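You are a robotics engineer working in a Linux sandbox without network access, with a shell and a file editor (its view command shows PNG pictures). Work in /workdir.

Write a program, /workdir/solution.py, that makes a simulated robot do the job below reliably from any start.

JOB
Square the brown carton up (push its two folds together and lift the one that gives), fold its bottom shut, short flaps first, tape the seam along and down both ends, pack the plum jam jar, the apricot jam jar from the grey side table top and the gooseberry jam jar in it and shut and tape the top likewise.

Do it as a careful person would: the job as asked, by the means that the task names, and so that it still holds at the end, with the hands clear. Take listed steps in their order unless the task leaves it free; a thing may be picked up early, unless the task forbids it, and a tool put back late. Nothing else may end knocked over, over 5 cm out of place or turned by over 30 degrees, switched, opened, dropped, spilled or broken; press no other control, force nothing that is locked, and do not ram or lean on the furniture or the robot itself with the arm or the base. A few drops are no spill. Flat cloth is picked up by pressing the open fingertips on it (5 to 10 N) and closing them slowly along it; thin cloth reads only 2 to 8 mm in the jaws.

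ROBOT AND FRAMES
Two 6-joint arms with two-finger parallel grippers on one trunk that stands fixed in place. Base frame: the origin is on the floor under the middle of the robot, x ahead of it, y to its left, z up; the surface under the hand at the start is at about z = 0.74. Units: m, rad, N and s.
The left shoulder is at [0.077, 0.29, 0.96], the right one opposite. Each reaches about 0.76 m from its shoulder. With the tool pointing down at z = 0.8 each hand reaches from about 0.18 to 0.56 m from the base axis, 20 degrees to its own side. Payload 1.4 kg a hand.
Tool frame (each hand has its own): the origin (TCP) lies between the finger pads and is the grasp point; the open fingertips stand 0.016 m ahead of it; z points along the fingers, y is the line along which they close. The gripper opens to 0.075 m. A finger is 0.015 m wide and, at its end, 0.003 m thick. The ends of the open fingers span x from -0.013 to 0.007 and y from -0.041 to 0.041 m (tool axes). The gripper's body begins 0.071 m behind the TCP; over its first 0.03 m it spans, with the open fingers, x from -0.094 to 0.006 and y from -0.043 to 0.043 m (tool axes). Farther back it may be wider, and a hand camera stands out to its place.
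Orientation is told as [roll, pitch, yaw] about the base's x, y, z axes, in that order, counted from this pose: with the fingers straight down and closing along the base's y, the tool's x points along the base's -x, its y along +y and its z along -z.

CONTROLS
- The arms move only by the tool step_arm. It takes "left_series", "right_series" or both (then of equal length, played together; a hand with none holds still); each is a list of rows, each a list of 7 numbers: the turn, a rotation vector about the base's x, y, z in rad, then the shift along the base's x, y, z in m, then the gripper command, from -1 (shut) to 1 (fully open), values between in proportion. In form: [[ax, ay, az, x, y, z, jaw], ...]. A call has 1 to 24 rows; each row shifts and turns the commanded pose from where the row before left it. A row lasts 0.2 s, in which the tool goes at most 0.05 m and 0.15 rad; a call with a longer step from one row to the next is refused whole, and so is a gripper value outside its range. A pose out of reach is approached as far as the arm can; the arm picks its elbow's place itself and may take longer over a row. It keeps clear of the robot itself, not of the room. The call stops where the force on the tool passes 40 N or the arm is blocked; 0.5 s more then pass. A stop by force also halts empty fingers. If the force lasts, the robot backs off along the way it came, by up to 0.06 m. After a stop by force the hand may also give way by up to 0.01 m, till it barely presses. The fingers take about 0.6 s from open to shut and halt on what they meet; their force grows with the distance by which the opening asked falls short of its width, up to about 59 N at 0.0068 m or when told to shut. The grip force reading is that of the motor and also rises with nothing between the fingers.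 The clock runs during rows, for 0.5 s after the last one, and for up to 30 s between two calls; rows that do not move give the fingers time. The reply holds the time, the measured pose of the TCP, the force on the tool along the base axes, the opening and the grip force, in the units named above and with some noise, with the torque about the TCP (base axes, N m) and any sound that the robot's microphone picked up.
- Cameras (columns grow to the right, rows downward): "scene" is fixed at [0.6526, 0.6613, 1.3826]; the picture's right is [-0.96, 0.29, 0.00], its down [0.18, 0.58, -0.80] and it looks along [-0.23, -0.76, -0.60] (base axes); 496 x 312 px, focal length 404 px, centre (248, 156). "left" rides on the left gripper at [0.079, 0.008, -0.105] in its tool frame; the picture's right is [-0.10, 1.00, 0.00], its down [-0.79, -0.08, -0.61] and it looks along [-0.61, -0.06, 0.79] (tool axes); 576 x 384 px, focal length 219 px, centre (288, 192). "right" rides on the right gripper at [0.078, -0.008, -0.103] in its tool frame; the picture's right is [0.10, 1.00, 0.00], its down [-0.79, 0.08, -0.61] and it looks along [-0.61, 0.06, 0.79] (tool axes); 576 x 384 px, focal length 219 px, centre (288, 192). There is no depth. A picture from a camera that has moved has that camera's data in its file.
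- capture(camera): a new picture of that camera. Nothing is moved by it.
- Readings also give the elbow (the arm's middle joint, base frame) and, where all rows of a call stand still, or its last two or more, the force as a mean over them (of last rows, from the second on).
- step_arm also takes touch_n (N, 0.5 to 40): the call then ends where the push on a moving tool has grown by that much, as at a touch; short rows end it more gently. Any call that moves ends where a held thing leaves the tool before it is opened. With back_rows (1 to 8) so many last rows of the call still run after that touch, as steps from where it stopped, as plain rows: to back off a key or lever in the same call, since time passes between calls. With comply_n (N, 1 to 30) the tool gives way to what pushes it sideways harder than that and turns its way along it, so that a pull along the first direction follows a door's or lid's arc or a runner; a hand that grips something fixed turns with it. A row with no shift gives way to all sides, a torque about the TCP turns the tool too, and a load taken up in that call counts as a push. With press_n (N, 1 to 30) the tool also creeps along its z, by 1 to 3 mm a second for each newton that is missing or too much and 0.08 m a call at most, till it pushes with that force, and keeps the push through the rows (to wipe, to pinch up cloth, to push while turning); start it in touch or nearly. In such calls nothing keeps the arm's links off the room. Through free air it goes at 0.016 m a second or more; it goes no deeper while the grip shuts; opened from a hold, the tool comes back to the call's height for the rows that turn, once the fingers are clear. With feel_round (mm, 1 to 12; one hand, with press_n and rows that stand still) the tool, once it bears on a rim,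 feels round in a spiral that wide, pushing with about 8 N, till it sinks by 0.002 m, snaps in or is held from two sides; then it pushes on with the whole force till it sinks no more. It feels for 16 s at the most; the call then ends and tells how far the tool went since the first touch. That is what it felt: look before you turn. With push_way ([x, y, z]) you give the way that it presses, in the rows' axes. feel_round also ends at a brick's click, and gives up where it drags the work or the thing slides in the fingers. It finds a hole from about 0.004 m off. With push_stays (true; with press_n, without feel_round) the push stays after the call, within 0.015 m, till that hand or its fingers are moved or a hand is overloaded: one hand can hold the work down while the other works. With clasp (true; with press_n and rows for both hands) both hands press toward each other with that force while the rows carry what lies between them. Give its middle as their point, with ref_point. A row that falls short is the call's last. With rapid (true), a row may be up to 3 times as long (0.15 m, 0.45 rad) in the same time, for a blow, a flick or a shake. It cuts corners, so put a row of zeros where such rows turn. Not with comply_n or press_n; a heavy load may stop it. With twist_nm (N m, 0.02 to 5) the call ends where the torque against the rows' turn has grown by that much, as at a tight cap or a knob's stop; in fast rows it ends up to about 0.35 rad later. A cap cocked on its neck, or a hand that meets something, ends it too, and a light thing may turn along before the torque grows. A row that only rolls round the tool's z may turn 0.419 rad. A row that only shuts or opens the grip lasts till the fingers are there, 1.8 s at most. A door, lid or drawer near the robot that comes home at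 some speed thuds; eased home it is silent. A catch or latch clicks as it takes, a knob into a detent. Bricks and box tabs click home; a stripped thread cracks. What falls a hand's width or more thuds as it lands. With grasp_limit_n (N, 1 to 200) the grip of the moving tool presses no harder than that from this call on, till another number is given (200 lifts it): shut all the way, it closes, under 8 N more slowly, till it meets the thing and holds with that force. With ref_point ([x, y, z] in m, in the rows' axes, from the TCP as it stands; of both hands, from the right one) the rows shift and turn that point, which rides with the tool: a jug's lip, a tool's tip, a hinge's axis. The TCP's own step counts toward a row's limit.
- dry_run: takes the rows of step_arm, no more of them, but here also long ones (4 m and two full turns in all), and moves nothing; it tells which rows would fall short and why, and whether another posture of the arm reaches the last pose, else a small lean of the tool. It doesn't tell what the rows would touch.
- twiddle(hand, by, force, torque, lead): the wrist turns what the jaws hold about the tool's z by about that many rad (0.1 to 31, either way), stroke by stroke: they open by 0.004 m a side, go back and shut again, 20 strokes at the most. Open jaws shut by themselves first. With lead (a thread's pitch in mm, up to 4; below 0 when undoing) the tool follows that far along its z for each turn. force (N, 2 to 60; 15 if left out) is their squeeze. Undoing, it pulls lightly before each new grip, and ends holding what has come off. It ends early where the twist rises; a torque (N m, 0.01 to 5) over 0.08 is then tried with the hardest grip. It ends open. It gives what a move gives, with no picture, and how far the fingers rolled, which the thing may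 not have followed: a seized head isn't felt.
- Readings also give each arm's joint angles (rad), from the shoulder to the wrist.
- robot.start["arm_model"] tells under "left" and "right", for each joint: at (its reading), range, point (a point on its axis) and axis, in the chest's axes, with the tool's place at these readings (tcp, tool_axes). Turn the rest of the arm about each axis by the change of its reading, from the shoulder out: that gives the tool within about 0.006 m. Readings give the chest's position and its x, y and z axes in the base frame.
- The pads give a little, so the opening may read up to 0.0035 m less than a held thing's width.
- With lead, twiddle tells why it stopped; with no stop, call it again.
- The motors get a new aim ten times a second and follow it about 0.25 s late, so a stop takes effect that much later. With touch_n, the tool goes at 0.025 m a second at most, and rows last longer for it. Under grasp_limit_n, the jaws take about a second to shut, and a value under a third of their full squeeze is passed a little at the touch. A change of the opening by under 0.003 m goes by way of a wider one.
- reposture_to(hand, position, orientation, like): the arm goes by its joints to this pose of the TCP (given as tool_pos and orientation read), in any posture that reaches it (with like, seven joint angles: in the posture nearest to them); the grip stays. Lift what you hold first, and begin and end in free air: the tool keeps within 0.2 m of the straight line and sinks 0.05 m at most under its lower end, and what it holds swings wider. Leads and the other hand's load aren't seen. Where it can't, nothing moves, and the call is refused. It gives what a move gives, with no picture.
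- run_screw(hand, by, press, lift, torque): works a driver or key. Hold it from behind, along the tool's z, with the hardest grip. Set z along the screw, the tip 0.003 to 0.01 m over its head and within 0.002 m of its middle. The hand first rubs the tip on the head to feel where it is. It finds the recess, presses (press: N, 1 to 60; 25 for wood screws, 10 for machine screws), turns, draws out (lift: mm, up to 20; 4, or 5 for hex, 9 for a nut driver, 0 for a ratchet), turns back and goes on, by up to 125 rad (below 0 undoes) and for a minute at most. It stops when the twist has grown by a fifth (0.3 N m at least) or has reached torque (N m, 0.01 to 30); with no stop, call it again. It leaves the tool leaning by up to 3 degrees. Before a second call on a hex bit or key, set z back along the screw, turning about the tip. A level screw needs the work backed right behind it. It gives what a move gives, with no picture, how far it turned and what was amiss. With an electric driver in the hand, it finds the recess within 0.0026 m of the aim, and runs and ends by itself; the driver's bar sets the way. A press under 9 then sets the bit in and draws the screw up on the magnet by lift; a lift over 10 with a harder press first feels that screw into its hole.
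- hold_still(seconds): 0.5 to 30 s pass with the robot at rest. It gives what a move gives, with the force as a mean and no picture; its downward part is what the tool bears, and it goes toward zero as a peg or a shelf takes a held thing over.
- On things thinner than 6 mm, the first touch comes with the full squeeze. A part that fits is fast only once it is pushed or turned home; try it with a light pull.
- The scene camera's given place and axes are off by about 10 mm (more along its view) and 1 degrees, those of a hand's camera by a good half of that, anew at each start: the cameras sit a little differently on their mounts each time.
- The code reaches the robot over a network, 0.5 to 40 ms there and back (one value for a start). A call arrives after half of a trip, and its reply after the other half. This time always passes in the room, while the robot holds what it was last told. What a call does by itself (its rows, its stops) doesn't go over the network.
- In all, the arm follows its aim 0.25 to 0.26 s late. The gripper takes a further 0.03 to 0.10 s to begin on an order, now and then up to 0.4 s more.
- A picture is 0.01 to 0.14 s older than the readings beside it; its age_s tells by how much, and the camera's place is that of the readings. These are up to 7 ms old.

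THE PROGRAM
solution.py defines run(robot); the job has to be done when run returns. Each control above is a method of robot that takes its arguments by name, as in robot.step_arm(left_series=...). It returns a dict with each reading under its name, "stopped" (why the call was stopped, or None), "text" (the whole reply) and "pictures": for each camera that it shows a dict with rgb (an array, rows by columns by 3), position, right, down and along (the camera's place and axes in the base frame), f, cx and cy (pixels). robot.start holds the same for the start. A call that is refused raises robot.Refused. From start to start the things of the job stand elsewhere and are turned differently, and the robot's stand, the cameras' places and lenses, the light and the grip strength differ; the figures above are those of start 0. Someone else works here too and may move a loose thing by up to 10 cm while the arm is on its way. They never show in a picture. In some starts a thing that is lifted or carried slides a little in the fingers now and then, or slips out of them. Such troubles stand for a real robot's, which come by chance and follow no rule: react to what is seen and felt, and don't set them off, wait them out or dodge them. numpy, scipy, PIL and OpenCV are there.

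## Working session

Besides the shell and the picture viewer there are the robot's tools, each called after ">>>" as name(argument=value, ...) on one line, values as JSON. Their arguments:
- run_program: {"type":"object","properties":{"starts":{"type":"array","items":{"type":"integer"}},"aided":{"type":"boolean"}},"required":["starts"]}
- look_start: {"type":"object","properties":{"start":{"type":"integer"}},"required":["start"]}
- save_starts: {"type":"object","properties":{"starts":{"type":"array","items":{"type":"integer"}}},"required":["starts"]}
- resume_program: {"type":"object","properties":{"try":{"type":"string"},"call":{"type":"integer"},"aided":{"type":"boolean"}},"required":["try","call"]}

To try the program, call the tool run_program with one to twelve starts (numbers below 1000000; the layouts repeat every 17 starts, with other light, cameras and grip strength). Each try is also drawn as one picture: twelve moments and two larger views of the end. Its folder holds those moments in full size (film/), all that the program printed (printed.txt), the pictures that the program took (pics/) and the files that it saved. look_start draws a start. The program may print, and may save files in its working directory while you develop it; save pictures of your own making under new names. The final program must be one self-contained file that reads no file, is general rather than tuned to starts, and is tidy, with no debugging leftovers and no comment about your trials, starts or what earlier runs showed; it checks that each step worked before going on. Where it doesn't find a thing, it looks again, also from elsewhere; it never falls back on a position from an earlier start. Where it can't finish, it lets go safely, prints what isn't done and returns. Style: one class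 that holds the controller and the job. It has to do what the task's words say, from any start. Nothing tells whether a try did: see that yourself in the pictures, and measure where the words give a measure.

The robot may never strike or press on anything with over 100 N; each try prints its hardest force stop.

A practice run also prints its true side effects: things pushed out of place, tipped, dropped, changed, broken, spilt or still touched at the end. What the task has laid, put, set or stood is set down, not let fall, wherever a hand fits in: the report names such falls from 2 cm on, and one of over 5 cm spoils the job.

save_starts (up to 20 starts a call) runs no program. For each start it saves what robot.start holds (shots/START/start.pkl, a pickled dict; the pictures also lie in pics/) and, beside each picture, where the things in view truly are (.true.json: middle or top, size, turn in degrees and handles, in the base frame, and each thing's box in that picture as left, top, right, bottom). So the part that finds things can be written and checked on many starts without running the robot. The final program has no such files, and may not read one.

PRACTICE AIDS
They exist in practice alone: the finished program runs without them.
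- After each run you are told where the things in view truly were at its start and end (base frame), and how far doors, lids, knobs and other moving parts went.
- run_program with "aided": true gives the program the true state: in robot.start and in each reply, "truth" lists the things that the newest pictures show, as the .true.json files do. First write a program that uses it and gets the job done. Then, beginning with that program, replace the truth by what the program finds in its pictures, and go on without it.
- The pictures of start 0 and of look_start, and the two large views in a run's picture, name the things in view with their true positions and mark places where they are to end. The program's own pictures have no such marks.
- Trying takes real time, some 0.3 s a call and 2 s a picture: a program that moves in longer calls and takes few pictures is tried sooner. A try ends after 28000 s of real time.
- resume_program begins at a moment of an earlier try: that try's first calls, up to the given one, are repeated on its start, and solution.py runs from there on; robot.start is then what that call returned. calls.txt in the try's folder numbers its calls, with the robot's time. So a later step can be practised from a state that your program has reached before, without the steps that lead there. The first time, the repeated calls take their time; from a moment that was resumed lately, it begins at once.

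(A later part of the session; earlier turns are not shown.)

View /workdir/v/m.png

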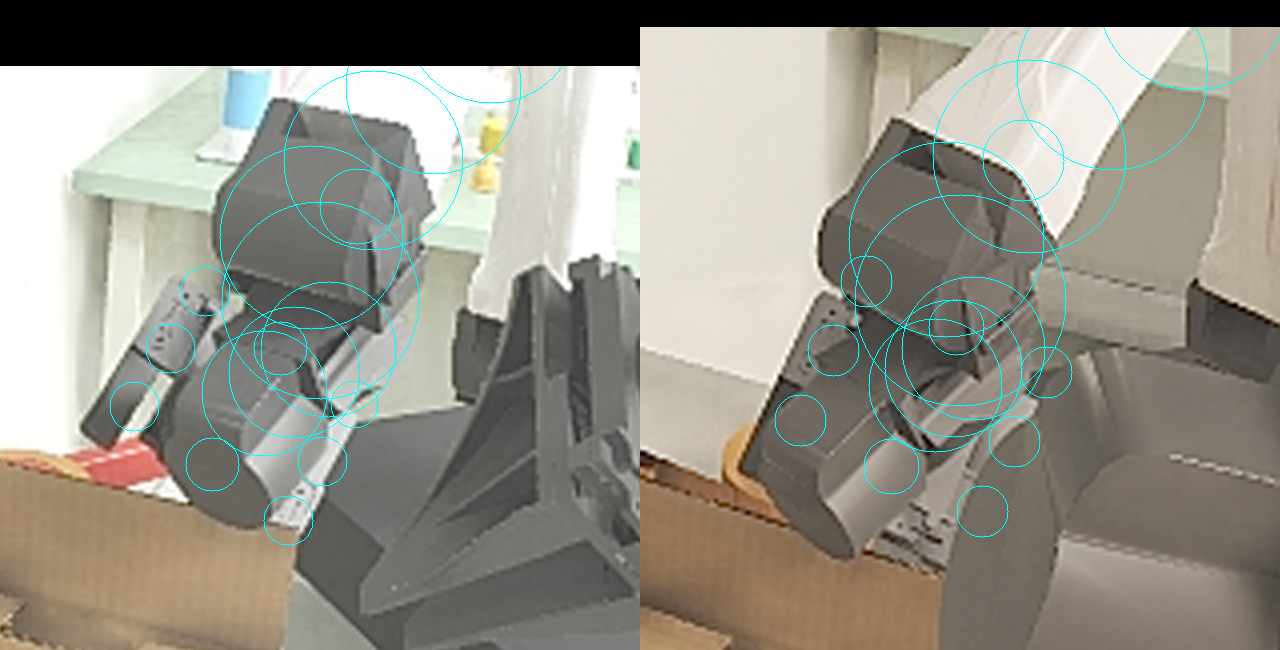

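```bash
cd /workdir; ls; wc src/*.py dev.py; cat dev.py; cat bak/solution_dev.py; cat ed.py
```

```text
__pycache__
all.py
an1.py
an2.py
an3.py
an4.py
an5.py
an6.py
an7.py
an8.py
bak
body.py
data.py
dev.py
e1.py
ed.py
lay.py
lib.py
log.txt
lv.py
model.py
mont.py
off.py
ov.py
pics
rd.py
runs
shots
solution.py
src
start0
t1.py
t10.py
t11.py
t12.py
t13.py
t14.py
t15.py
t16.py
t17.py
t18.py
t19.py
t2.py
t20.py
t21.py
t22.py
t23.py
t24.py
t25.py
t26.py
t27.py
t28.py
t29.py
t3.py
t30.py
t31.py
t32.py
t33.py
t34.py
t35.py
t36.py
t37.py
t4.py
t5.py
t6.py
t7.py
t8.py
t9.py
tips.py
v
viz.py
vw.py
   225   1387   9169 src/a_geometry.py
   241   1730  12356 src/b_things.py
   475   3179  26860 src/c_motion.py
   247   1899  15736 src/ca_sight.py
   211   1708  13539 src/d_carton.py
   187   1592  13705 src/e_flaps.py
   151   1187   9325 src/f_tape.py
   132    798   6960 src/g_jars.py
   103    695   5936 src/h_layout.py
   103    495   5181 src/k_job.py
   173    838  12852 dev.py
  2248  15508 131619 total
import traceback,glob,pickle,os,sys,time,json
open('/workdir/all.py','w').write(''.join(open(_f).read() for _f in sorted(glob.glob('/workdir/src/*.py'))))
exec(compile(open('/workdir/all.py').read(),'/workdir/all.py','exec'))
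LOG=open('log.txt','w',buffering=1)
np.set_printoptions(precision=4,suppress=True,linewidth=170)
import builtins
QUIET=[False]; SPY=[False]
def print(*a,file=None,**k):
    builtins.print(*a,file=file or (LOG if QUIET[0] else sys.stdout),**k)
    if QUIET[0] and str(a[0]).startswith(('Done','Stopped','The hands')): builtins.print(str(a[0])[:110])
def say(*a):
    builtins.print(*a); builtins.print(*a,file=LOG)
def f(v,d=0): return '('+','.join('%.*f'%(d,x+0.) for x in np.round(v,d))+')'
class Spy:
    def __init__(s,robot): s._r=robot; s.start=robot.start; s.Refused=robot.Refused; s.n=0; s.last=None; s.T={}; s.seen=[]; s.note(robot.start)
    def note(s,r):
        if r.get('truth'): s.seen=[t['name'].replace('brown carton ','') for t in r['truth']]; s.T.update(zip(s.seen,r['truth']))
    def __getattr__(s,k):
        def call(**kw):
            r=getattr(s._r,k)(**kw); s.n+=1; s.last=k; s.note(r)
            for l in r['text'].split('\n'):
                if 'out of reach' in l or 'sound' in l or 'heard' in l: print('   [%d] %s'%(s.n,l[:200]))
            if r.get('stopped'): print('   [%d] STOP %s'%(s.n,r['stopped'][:160]))
            return r
        return call
class Dev(CartonPacker):
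    def __init__(s,robot,run=None,call=None):
        spy=Spy(robot); t=robot.start['t']
        if t>0:
            for fn in sorted(glob.glob('/workdir/runs/*/ck_*_%.1f.pkl'%t if run is None else '/workdir/runs/%s*/ck_%d_*.pkl'%(run,call)),reverse=True):
                d,n,T,rp=pickle.load(open(fn,'rb'))
                if np.abs(np.array(rp['right_tool_pos']+rp['left_tool_pos'])-(list(robot.start['right_tool_pos'])+list(robot.start['left_tool_pos']))).max()<(0.0015 if run is None else 0.02): break
            else: raise RuntimeError('no checkpoint')
            s.jars={}; s.square=False; s.packed=set(); s.idle=set(); s.heard=set(); s.lens={h:dict(name=h,f=219.,centre=vec(288,192)) for h in HANDS}; s.__dict__.update(d); s.robot=spy; spy.n=n; spy.T={**T,**spy.T}; s.reply=robot.start; s.obstacles={}; s.rebuild()
        else: super().__init__(spy)
    first=0; upto=None
    def steps(s): return super().steps()[s.first:s.upto]
    def send(s,goals):
        try: super().send(goals)
        except Unfinished:
            for h in goals: print('      gaps',h,{n:int(g*1000) for n,g in s.gaps(h,s.joints(h),other=s.joints(OTHER[h])).items() if g<0.05},f(s.joints(h),2))
            raise
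    def choose(s,what,hand,p,R,cost,width=0.0,enough=0.02,**o):
        sc,i=s.best(hand,p,R,cost,width,enough,**o)
        if i is None:
            q=s.posture(hand,p,np.broadcast_to(R,p.shape+(3,))); m=joint_margin(q); ok=np.nonzero(m.min(1)>0.03)[0]
            print('  no choice',hand,'feasible per column',(m>0.03).sum(0),'all',len(ok),'of',len(m))
            if len(ok):
                ok=ok[::len(ok)//300+1]; g=s.gaps(hand,q[ok],width=width,**o); k=np.minimum.reduce(list(g.values())).min(1).argmax()
                print('   best room',{n:f(x[k]*1000) for n,x in g.items() if x[k].min()<0.005})
            else:
                k=m.min(1).argmax(); print('   best',f(m[k],2),f(q[k,m[k].argmin()],2))
            raise Unfinished(what+' is out of reach')
        return i
    def route(s,hand,goal,width,ignore=()):
        r=super().route(hand,goal,width,ignore)
        if r is None:
            for q in (s.aim[hand],goal): print('   no route',hand,f(true_pose(hand,q,s.errors[hand])[0],3),f(q,2),{n:int(g*1000) for n,g in s.gaps(hand,q,width,ignore).items() if g<0.04})
        return r
    def rebuild(s):
        e=s.edge; s.note_leaflet(*s.leaflet); s.note_edge(*e); s.note_gun(*s.gun)
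        for n,p in s.jars.items(): s.note_jar(n,p)
        for v in s.held.values():
            if v: v['obstacle']=s.obstacles.get(v['name']) if v['obstacle'] else None
        s.obstacles={k:v for k,v in s.obstacles.items() if k in getattr(s,'okeys',s.obstacles)}
    def ck(s,name):
        name={'finding':'found','squaring':'squared','standing':'standing','shutting':'taped','looking':'packed'}.get(name.split()[0]) or ('gun' if 'gun' in name else 'flipped' if 'over' in name.split() else name.split()[2] if 'packing' in name else name)
        d={k:v for k,v in s.__dict__.items() if k not in ('robot','reply','obstacles','held')}
        d['held']={h:v and {**v,'obstacle':bool(v['obstacle'])} for h,v in s.held.items()}; d['okeys']=list(s.obstacles)
        if s.robot.last!='step_arm': s.stay(1)
        pickle.dump((d,s.robot.n,s.robot.T,{k:list(s.reply[k]) for k in ('right_tool_pos','left_tool_pos')}),open('ck_%d_%.1f.pkl'%(s.robot.n,s.reply['t']),'wb')); print('CK',name,'call',s.robot.n,'t %.0f cpu %.0f'%(s.reply['t'],time.process_time())); s.cks=getattr(s,'cks',[])+['%s:%d'%(name,s.robot.n)]
    def trouble(s,e):
        t='!%d %s @%s'%(s.robot.n,str(e)[:70],'<'.join(x.name for x in traceback.extract_tb(e.__traceback__)[:0:-1] if x.name not in ('<lambda>','send','play','go','persist'))); print(t); s.cks=getattr(s,'cks',[])+['\n'+t+'\n']
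        if s.robot.T: s.look('scene'); s.state()
    def spot_gun(s,views):
        ok=super().spot_gun(views); o='     gun %s %s'%(ok,f(np.array(s.sure),2))
        if 'red tape gun' in s.robot.seen and s.gun is not None:
            p,A=s.truth_gun(); o+=' err%s %.1f tilt %s'%(f((s.gun[0]-p)*1000),rotvec(s.gun[1]@A.T)[2]*57.3,s.robot.T['red tape gun']['tilt'])
        print('[%d]'%s.robot.n,o); return ok
    def spot_jar(s,name,views):
        s.sure=(0,0); ok=super().spot_jar(name,views); o='     jar %s %s %s'%(name,ok,f(np.array(s.sure),2)); t=s.robot.T.get(name+' jam jar')
        if t and name in s.jars: o+=' err%s tilt %s %s'%(f((s.jars[name]-s.cal(t['centre'])+0.031*UP)*1000),t.get('tilt'),'' if t['name'] in s.robot.seen else 'old')
        print('[%d]'%s.robot.n,o); return ok
    def spot_carton(s,views):
        was=s.middle(); ok=super().spot_carton(views)
        print('[%d]'%s.robot.n,'     carton',ok,'moved',f((s.middle()-was)*1000),'y',f(s.axes[:,1],2),'open %.1f'%np.degrees(s.opening),' '.join('%s%s:%d'%(k[0][0],k[1][0],np.degrees(x)) for k,x in s.flaps.items() if abs(x)>0.03)); s.compare(); return ok
    def compare(s):
        if sum(n.endswith(('flap','wall')) for n in s.robot.seen)<3: return
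        keep=s.origin,s.axes,s.opening,dict(s.flaps); s.truth_carton(); s.origin,s.axes,s.opening,s.flaps=keep
    def calibrate(s,views,**k):
        n=super().calibrate(views,**k)
        if 'inside' in s.robot.T:
            o,a=s.truth_flat(); s.gauge=(s.axes@a.T,s.origin-s.axes@a.T@o); print('gauge',f((s.origin-o)*1000,1),f(rotvec(s.axes@a.T)*1000))
        return n
    def spot_leaflet(s,views):
        ok=super().spot_leaflet(views); t=s.robot.T.get('carton leaflet')
        if t: M=turn(UP*np.radians(t['yaw'])); print('     leaflet err',f((s.leaflet[0]-s.cal(vec(*t['centre'][:2],.74)-0.0965*M[:,1]))@M*1000),'%.1f'%(rotvec(s.leaflet[1]@M.T)[2]*57.3))
        return ok
    def truth_obstacles(s):
        T=s.robot.T
        for n,t in T.items():
            if 'jar' in n and (n in s.robot.seen or n.split()[0] not in s.jars): s.note_jar(n.split()[0],s.cal(t['centre'])-0.031*UP)
        for n,p in s.jars.items(): s.note_jar(n,p)
        if not any(s.held.values()):
            if 'red tape gun' in s.robot.seen or ('red tape gun' in T and getattr(s,'gun',None) is None): s.note_gun(*s.truth_gun())
            elif getattr(s,'gun',None) is not None: s.note_gun(*s.gun)
        if 'carton leaflet' in T:
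            t=T['carton leaflet']; M=s.gauge[0]@turn(UP*np.radians(t['yaw'])); p=s.cal(vec(*t['centre'][:2],.74)); s.note_leaflet(p-0.0965*M[:,1],M)
    def look(s,name):
        v=super().look(name); st=[x.name for x in traceback.extract_stack()[-5:-1]]
        pickle.dump(dict(view={k:x for k,x in v.items() if k not in('warm','grey','hue','strength','evidence')},T=s.robot.T,seen=s.robot.seen,gauge=s.gauge,stack=st,
             state={k:getattr(s,k,None) for k in ('origin','axes','opening','flaps','gun','jars','errors','mount','aim','leaflet','jaw','square')},held={h:x and x['name'] for h,x in s.held.items()}),open('view_%04d.pkl'%s.robot.n,'wb'))
        return v
    def truth_flat(s):
        t=s.robot.T['inside']; u=heading(np.radians(t['yaw']+180)); v=np.cross(u,UP)
        return vec(*t['top'][:2],.74)+0.042*v,np.column_stack([u,v,UP])
    def loc(s,p): return (p-s.origin)@s.axes
    def show(s,*hands,pt=None):
        o='[%d]'%s.robot.n; pt0=pt
        for h in hands:
            pt=s.working_point(h) if pt0 is None else pt0
            p,R=s.pose(h); a,Ra=s.aimed(h)
            o+=' |%s tip%s e%s r%.0f F%s w%.1f'%(h[0],f(s.loc(p+R@pt)*1000,1),f((p+R@pt-a-Ra@pt)@s.axes*1000,1),np.linalg.norm(rotvec(R@Ra.T))*57.3,f(s.exerted(h,pt)@s.axes,1),s.width(h)*1000)
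        print(o)
    def state(s):
        if not s.robot.T or s.origin is None: return
        T=s.robot.T; o=' '.join('%s%s:%d'%(n[0],n.split()[1][0],T[n]['now']) for n in sorted(s.robot.seen) if 'now' in T[n] and abs(T[n]['now'])>1.5 and not n.startswith(('back wall','right wall')))
        t=T.get('brown carton',{}); print('    ',o,'| F',f((s.loc(s.cal(t.get('centre',(0,0,0))))-(0,0,0.002))*1000),t.get('yaw'),t.get('tilt'),'' if 'brown carton' in s.robot.seen else 'old')
    gauge=(np.eye(3),np.zeros(3))
    def cal(s,p): return s.gauge[0]@np.array(p,float)+s.gauge[1]
    def truth_carton(s):
        """Carton pose, opening and flaps from the newest true state."""
        T=s.robot.T; names=[n for n in s.robot.seen if n.endswith(('flap','wall')) or n=='brown carton']
        key=lambda n:'front' if n=='brown carton' else n.split()[0] if n.endswith('wall') else tuple(n.split()[:2])
        for n in names:
            if n.endswith('flap'): s.flaps[key(n)]=np.radians(T[n]['now'])
            if n.endswith('wall'): s.opening=np.radians(180-T[n]['now'] if 'back' in n else T[n]['now'])
        P=carton_panels(s.opening,s.flaps); a=[];b=[]
        for n in names:
            o,A,lo,hi=P[key(n)]; a.append(o+A@(lo+hi)/2); b.append(s.cal(T[n]['centre']))
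        a,b=np.array(a),np.array(b); U,S,V=np.linalg.svd((b-b.mean(0)).T@(a-a.mean(0))); M=U@np.diag([1,1,-np.linalg.det(U@V)])@V
        o=b.mean(0)-M@a.mean(0); print('     truth',len(a),'res %.1f'%(np.abs(a@M.T+o-b).max()*1000),'moved',f((o-s.origin)*1000),f(rotvec(M@s.axes.T)*57.3,1),'open %.1f'%np.degrees(s.opening),' '.join('%s%s:%d'%(k[0][0],k[1][0],np.degrees(x)) for k,x in s.flaps.items() if abs(x)>0.03))
        s.origin,s.axes=o,M
    def spy(s,cam='scene'):
        if SPY[0] and s.robot.T: s.look(cam); s.compare()
    def probe(s,names):
        if not SPY[0]: return
        s.robot.capture(camera='scene'); s.robot.capture(camera='left') if SPY[0]>1 else 0
        keep=s.origin,s.axes,s.opening,dict(s.flaps); T=s.robot.T; o=''
        import io,contextlib
        s.truth_carton()
        for h,n in names.items():
            p,R=s.pose(h); c,A=s.panel(n); w=s.width(h); t=[(p+R@(TIP+k*Y*w/2)-c)@A for k in (-1,1)]; t.sort(key=lambda x:x[2])
            o+='  %s flap %.0f outer%s inner%s w%.0f give%s'%(h[0],np.degrees(s.flaps.get(n,0)),f(t[0]*1000),f(t[1]*1000),w*1000,f(s.give(h)*1000))
        print('      ',o); s.origin,s.axes,s.opening,s.flaps=keep
    def truth_gun(s):
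        t=s.robot.T['red tape gun']; g=getattr(s,'gauge',(np.eye(3),0)); return g[0]@vec(*t['centre'])+g[1],g[0]@turn(UP*np.radians(t['yaw']))
    def gunstate(s):
        t=s.robot.T['red tape gun']; print('     gun',f(np.array(t['centre'])*1000),t['yaw'],t['tilt'],t.get('handles'),'' if 'red tape gun' in s.robot.seen else 'old')
    def give(s,h):
        return (solve_arm(h,*s.sent[h])-s.joints(h))
    def peek(s,h,target,want,dist=(0.16,0.26)):
        P,R,q=s.viewpoints(h,target,dist,count=30000,steep=-0.1)
        d=unit(P+R@s.mount[h][0]-target); i=(d@unit(want)).argmax(); print('peek from',f(d[i],2))
        s.travel(h,P[i],R[i]); return s.look(h)
class Taper:
    def __init__(t,s,*a): t.s=s; t.top,t.way=a or s.seam(); t.B=np.column_stack([t.way,np.cross(UP,t.way),UP]); t.a=1.68
    def rep(t,tag):
        s=t.s; p,R=s.pose('right'); q=p+R@s.held['right']['point']-t.top; F=s.exerted('right'); pl,Rl=s.pose('left'); X=R@GUN_IN_TOOL[:,0]@t.B
        print('[%d]'%s.robot.n,tag,'roller',f(q@t.B*1000,1),'a %.0f'%np.degrees(np.arctan2(-X[2],-X[0])),'F',f(F@t.B,1),'left',f((pl+Rl@TIP-t.top)@t.B*1000),f(s.exerted('left')@t.B,1))
    def to(t,x,z,F=None,step=0.005,a=None,rest=0):
        s=t.s; t.a=t.a if a is None else np.radians(a)
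        s.go(right=[s.gun_pose(t.top+x*t.way+z*UP,t.way,t.a)],step=step,swing=0.05,pushes=None if F is None else {'right':F[0]*t.way+F[1]*UP},rest=rest); t.rep('%d %d'%(x*1000,z*1000))
import os; os.environ['OMP_NUM_THREADS']=os.environ['OPENBLAS_NUM_THREADS']='1'
import sys; sys.path.insert(0,'/workdir')
from dev import *
cv2.setNumThreads(1)
def run(robot):
    QUIET[0]=True
    s=Dev(robot)
    try:
        s.work()
    except Exception as e:
        say('CRASH',repr(e),' '.join('%s:%d'%(x.name,x.lineno) for x in traceback.extract_tb(sys.exc_info()[2])[1:]),'call',s.robot.n)
    for c in ('scene',): s.look(c)
    say(' '.join(getattr(s,'cks',[])),'cpu %.0f'%time.process_time())
def sub(fn,a,b,n=1):
    fn=fn if '.' in fn else __import__('glob').glob('/workdir/src/%s_*'%fn)[0]
    s=open(fn).read(); assert s.count(a)>=1,(fn,a); open(fn,'w').write(s.replace(a,b) if n==0 else s.replace(a,b,n))
def cut(fn,a,b,new):
    fn=fn if '.' in fn else __import__('glob').glob('/workdir/src/%s_*'%fn)[0]
    s=open(fn).read(); i=s.index(a); j=len(s) if b is None else s.index(b,i+1); open(fn,'w').write(s[:i]+new+s[j:])
```

```bash
cd /workdir; cat src/a_*.py
```

```text
import re
from functools import partial
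from itertools import product

import cv2
import numpy as np
from scipy.ndimage import map_coordinates
from scipy.optimize import least_squares
from scipy.spatial import ConvexHull
from scipy.spatial.transform import Rotation

TABLE = 0.74
X, Y, UP = np.eye(3)
HANDS = ('left', 'right')
SIDE = {'left': -1.0, 'right': 1.0}
OTHER = {'left': 'right', 'right': 'left'}


def vec(*values):
    return np.array(values, float)


def unit(v):
    v = np.asarray(v, float)
    return v / (np.linalg.norm(v, axis=-1, keepdims=True) + 1e-12)


def turn(vector):
    return Rotation.from_rotvec(np.reshape(vector, (-1, 3))).as_matrix().reshape(np.shape(vector) + (3,))


def rotvec(R):
    return Rotation.from_matrix(R).as_rotvec()


def heading(angle):
    return vec(np.cos(angle), np.sin(angle), 0)


def bearing(v):
    return np.arctan2(v[..., 1], v[..., 0])


def spin(R, v):
    """Apply one or many rotations to one or many vectors."""
    return np.einsum('...ij,...j->...i', R, v)


def frame(z, x=None, y=None):
    """Axes with the given z and with x or y as near as can be to the given one."""
    z = unit(z)
    if x is None:
        x = np.cross(y, z)
    x = unit(x - z * np.sum(x * z, -1, keepdims=True))
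    return np.stack(np.broadcast_arrays(x, np.cross(z, x), z), -1)


def leaning(azimuth, tilt, roll):
    """Tool axes for fingers that lean by tilt from straight down toward azimuth."""
    azimuth, tilt, roll = (a[..., None] for a in np.broadcast_arrays(azimuth, tilt, roll))
    e = np.cos(azimuth) * X + np.sin(azimuth) * Y
    z, x = e * np.sin(tilt) - UP * np.cos(tilt), -e * np.cos(tilt) - UP * np.sin(tilt)
    return frame(z, x=x * np.cos(roll) + np.cross(z, x) * np.sin(roll))


def grid(*axes):
    return [a.ravel() for a in np.meshgrid(*axes, indexing='ij')]


def disc(middle, radius, count=16):
    return middle + radius * np.array([heading(a) for a in np.arange(count) * 2 * np.pi / count])


def climb(score, steps, random, finest=0.03):
    """The highest point near zero of a rough function, by ever shorter steps in ever new directions."""
    x, scale = np.zeros(len(steps)), 1.0
    best = score(x)
    while scale > finest:
        before = best
        for step in np.linalg.qr(random.normal(size=(len(steps),) * 2))[0] * steps * scale:
            for way in (step, -step):
                if (value := score(x + way)) > best:
                    x, best = x + way, value
                    break
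        scale *= 0.9 if best > before else 0.6
    return best, x


# ---------------------------------------------------------------- the arms

UPPER, FORE, BEND, KNUCKLE = 0.264, 0.25224, 0.24017, 0.0739
WRIST_TO_TCP = vec(0.044, 0, 0.1663)
LIMITS = np.array([[-2.583, 3.019], [-1.536, 2.059], [0.035, 3.054],
                   [-1.536, 1.536], [0.035, 3.107], [-2.059, 2.059]])
STIFFNESS = vec(80, 80, 80, 10, 10, 10)
FRICTION = vec(0.003, 0.006, 0.004, 0.005, 0.004, 0.004)
TIP = vec(-0.003, 0, 0.016)
PADS_APART = 0.026


def jaw_for(width):
    return width / 0.0375 - 1


def shoulder(hand):
    return vec(0.06, -0.3 * SIDE[hand], 0.96)


def chain(hand, q):
    """TCP, tool axes, a point on each joint's axis and the axes, for any number of postures."""
    side = SIDE[hand]
    a = [q[..., i, None] for i in range(6)]
    out = np.cos(side * a[0]) * X + np.sin(side * a[0]) * Y
    across = np.cos(side * a[0]) * Y - np.sin(side * a[0]) * X
    fore, pitch = a[1] + a[2] - BEND, a[1] + a[2] + a[3] - np.pi / 2
    ahead = np.cos(pitch) * out - np.sin(pitch) * UP
    under = -np.sin(pitch) * out - np.cos(pitch) * UP
    root = shoulder(hand) + 0.02 * out
    elbow = root + UPPER * (np.sin(a[1]) * out + np.cos(a[1]) * UP)
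    knuckle = elbow + FORE * (np.sin(fore) * out + np.cos(fore) * UP)
    wrist = knuckle + KNUCKLE * ahead
    z = np.sin(a[4]) * ahead + side * np.cos(a[4]) * across
    beside = np.sin(a[4]) * across - side * np.cos(a[4]) * ahead
    c, s = np.cos(side * a[5]), np.sin(side * a[5])
    R = np.stack([c * under + s * beside, c * beside - s * under, z], -1)
    points = np.stack([root - 0.02 * out, root, elbow, knuckle, wrist, wrist], -2)
    axes = np.stack([side * UP + 0 * out, across, across, across, side * under, side * z], -2)
    return wrist + R @ WRIST_TO_TCP, R, points, axes


def solve_arm(hand, p, R):
    """Joint angles for any number of tool poses; an elbow bent too little marks one out of reach."""
    side = SIDE[hand]
    w = p - R @ WRIST_TO_TCP - shoulder(hand)
    yaw = np.arctan2(w[..., 1], w[..., 0])
    c, s = np.cos(yaw)[..., None], np.sin(yaw)[..., None]
    out, across = c * X + s * Y, c * Y - s * X
    x, z = R[..., 0], R[..., 2]
    pitch = np.arctan2(-z[..., 2] + 0 * yaw, np.sum(z * out, -1))
    under = -np.sin(pitch)[..., None] * out - np.cos(pitch)[..., None] * UP
    roll = np.arctan2(np.sum(np.cross(under, x) * z, -1), np.sum(under * x, -1))
    r = np.hypot(w[..., 0], w[..., 1]) - 0.02 - KNUCKLE * np.cos(pitch)
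    height = w[..., 2] + KNUCKLE * np.sin(pitch)
    bend = np.arccos(np.clip((r * r + height ** 2 - UPPER ** 2 - FORE ** 2) / (2 * UPPER * FORE), -1, 1))
    lean = np.arctan2(r, height) - np.arctan2(FORE * np.sin(bend), UPPER + FORE * np.cos(bend))
    swing = np.arccos(np.clip(side * np.sum(z * across, -1), -1, 1))
    return np.stack([side * yaw, lean, bend + BEND, pitch + np.pi / 2 - lean - bend - BEND, swing, side * roll], -1)


def joint_margin(q):
    """How far (rad) a posture is from the joints' ends and from a stretched elbow."""
    return np.minimum(np.minimum(q - LIMITS[:, 0], LIMITS[:, 1] - q).min(-1), q[..., 2] - BEND - 0.22)


def eased(hand, p, R, by=0.25):
    """Upright tool axes tilted away from the shoulder, which the wrist needs when the hand is high."""
    return turn(by * R[..., 2, 2:] ** 4 * unit(np.cross(p - shoulder(hand), UP))) @ R


def joint_torque(hand, q, force, point):
    """Torques with which the joints exert a force at a point given in tool axes."""
    p, R, points, axes = chain(hand, q)
    lever = (p + spin(R, point))[..., None, :] - points
    return np.sum(np.cross(axes, lever) * np.asarray(force)[..., None, :], -1)


def weight_torque(hand, q):
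    """Torques with which the joints bear the arm's own weight."""
    p, R, points, axes = chain(hand, q)
    middles = [(points[..., i, :] + points[..., i + 1, :]) / 2 for i in (1, 2, 3, 4)] + [p + R @ vec(-0.035, 0, -0.1)]
    torque = np.zeros(q.shape)
    for i, (mass, middle) in enumerate(zip((1.2, 0.9, 0.45, 0.4, 0.6), middles)):
        lever = middle[..., None, :] - points[..., :i + 2, :]
        torque[..., :i + 2] += 9.81 * mass * np.cross(axes[..., :i + 2, :], lever)[..., 2]
    return torque


# An arm's errors: joint zeros, camera shift and turn, give under weight, base shift and turn, focal length.
ERROR_MEAN = np.r_[np.zeros(12), 0.001, 0.0015, 0.009, 0.0, np.zeros(7)]
ERROR_SPREAD = np.r_[[0.04] * 6, [0.007] * 3, [0.01] * 3, 0.001, 0.002, 0.006, 0.015, [0.005] * 3, [0.01] * 3, 0.01]


def true_pose(hand, q, errors):
    """Where the tool truly is when the joints read q."""
    p, R = chain(hand, q + errors[:6] - np.r_[0, errors[12:16], 0] * weight_torque(hand, q))[:2]
    base = turn(errors[19:22])
    return shoulder(hand) + errors[16:19] + (p - shoulder(hand)) @ base.T, base @ R


def readings_for(hand, p, R, errors):
    """What the joints read when the tool truly is at p, R."""
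    base = turn(errors[19:22])
    q = solve_arm(hand, shoulder(hand) + (p - shoulder(hand) - errors[16:19]) @ base, base.T @ R) - errors[:6]
    return q + np.r_[0, errors[12:16], 0] * weight_torque(hand, q)


def hand_balls(hand, width):
    """Balls (x, y, z, radius in tool axes) that fill the hand, all but its fingertips."""
    balls = []
    for s in (-1, 1):
        for x, z, r in ((-0.001, -0.02, 0.005), (-0.018, -0.02, 0.005), (-0.002, -0.04, 0.007), (-0.004, -0.06, 0.01),
                        (-0.033, -0.048, 0.009), (-0.058, -0.064, 0.009), (-0.082, -0.07, 0.009)):
            balls.append((x, s * (width / 2 + r), z, r))
        for x in (-0.005, -0.044, -0.083):
            balls.append((x, s * max(0.034, width / 2 + 0.012), -0.086, 0.013))
    balls += [(x, 0, -0.086, 0.014) for x in (-0.005, -0.083)]
    balls += [(-0.044, 0, z, 0.032) for z in (-0.105, -0.135, -0.166)]
    balls += [(0.079, -0.008 * SIDE[hand], -0.104, 0.02), (0.045, 0, -0.12, 0.01), (0.01, 0, -0.125, 0.01)]
    return np.array(balls)


def box_distance(P, low, high):
    d = np.maximum(low - P, P - high)
    return np.linalg.norm(np.maximum(d, 0), axis=-1) + np.minimum(d.max(-1), 0)


def post_distance(P, middle, radius, top):
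    d = np.stack([np.linalg.norm(P[..., :2] - middle[:2], axis=-1) - radius, P[..., 2] - top], -1)
    return np.linalg.norm(np.maximum(d, 0), axis=-1) + np.minimum(d.max(-1), 0)


def trunk_distance(P):
    """Distance from the robot's beam, mast and shoulders, with some to spare."""
    parts = [box_distance(P, vec(-0.06, -0.415, 0.82), vec(0.165, 0.415, 0.86)), box_distance(P, vec(-0.2, -0.12, 0.8), vec(0.03, 0.12, 1.6))]
    return np.minimum.reduce(parts + [post_distance(P, shoulder(h), 0.06, 1.0) for h in HANDS]) - 0.015
```

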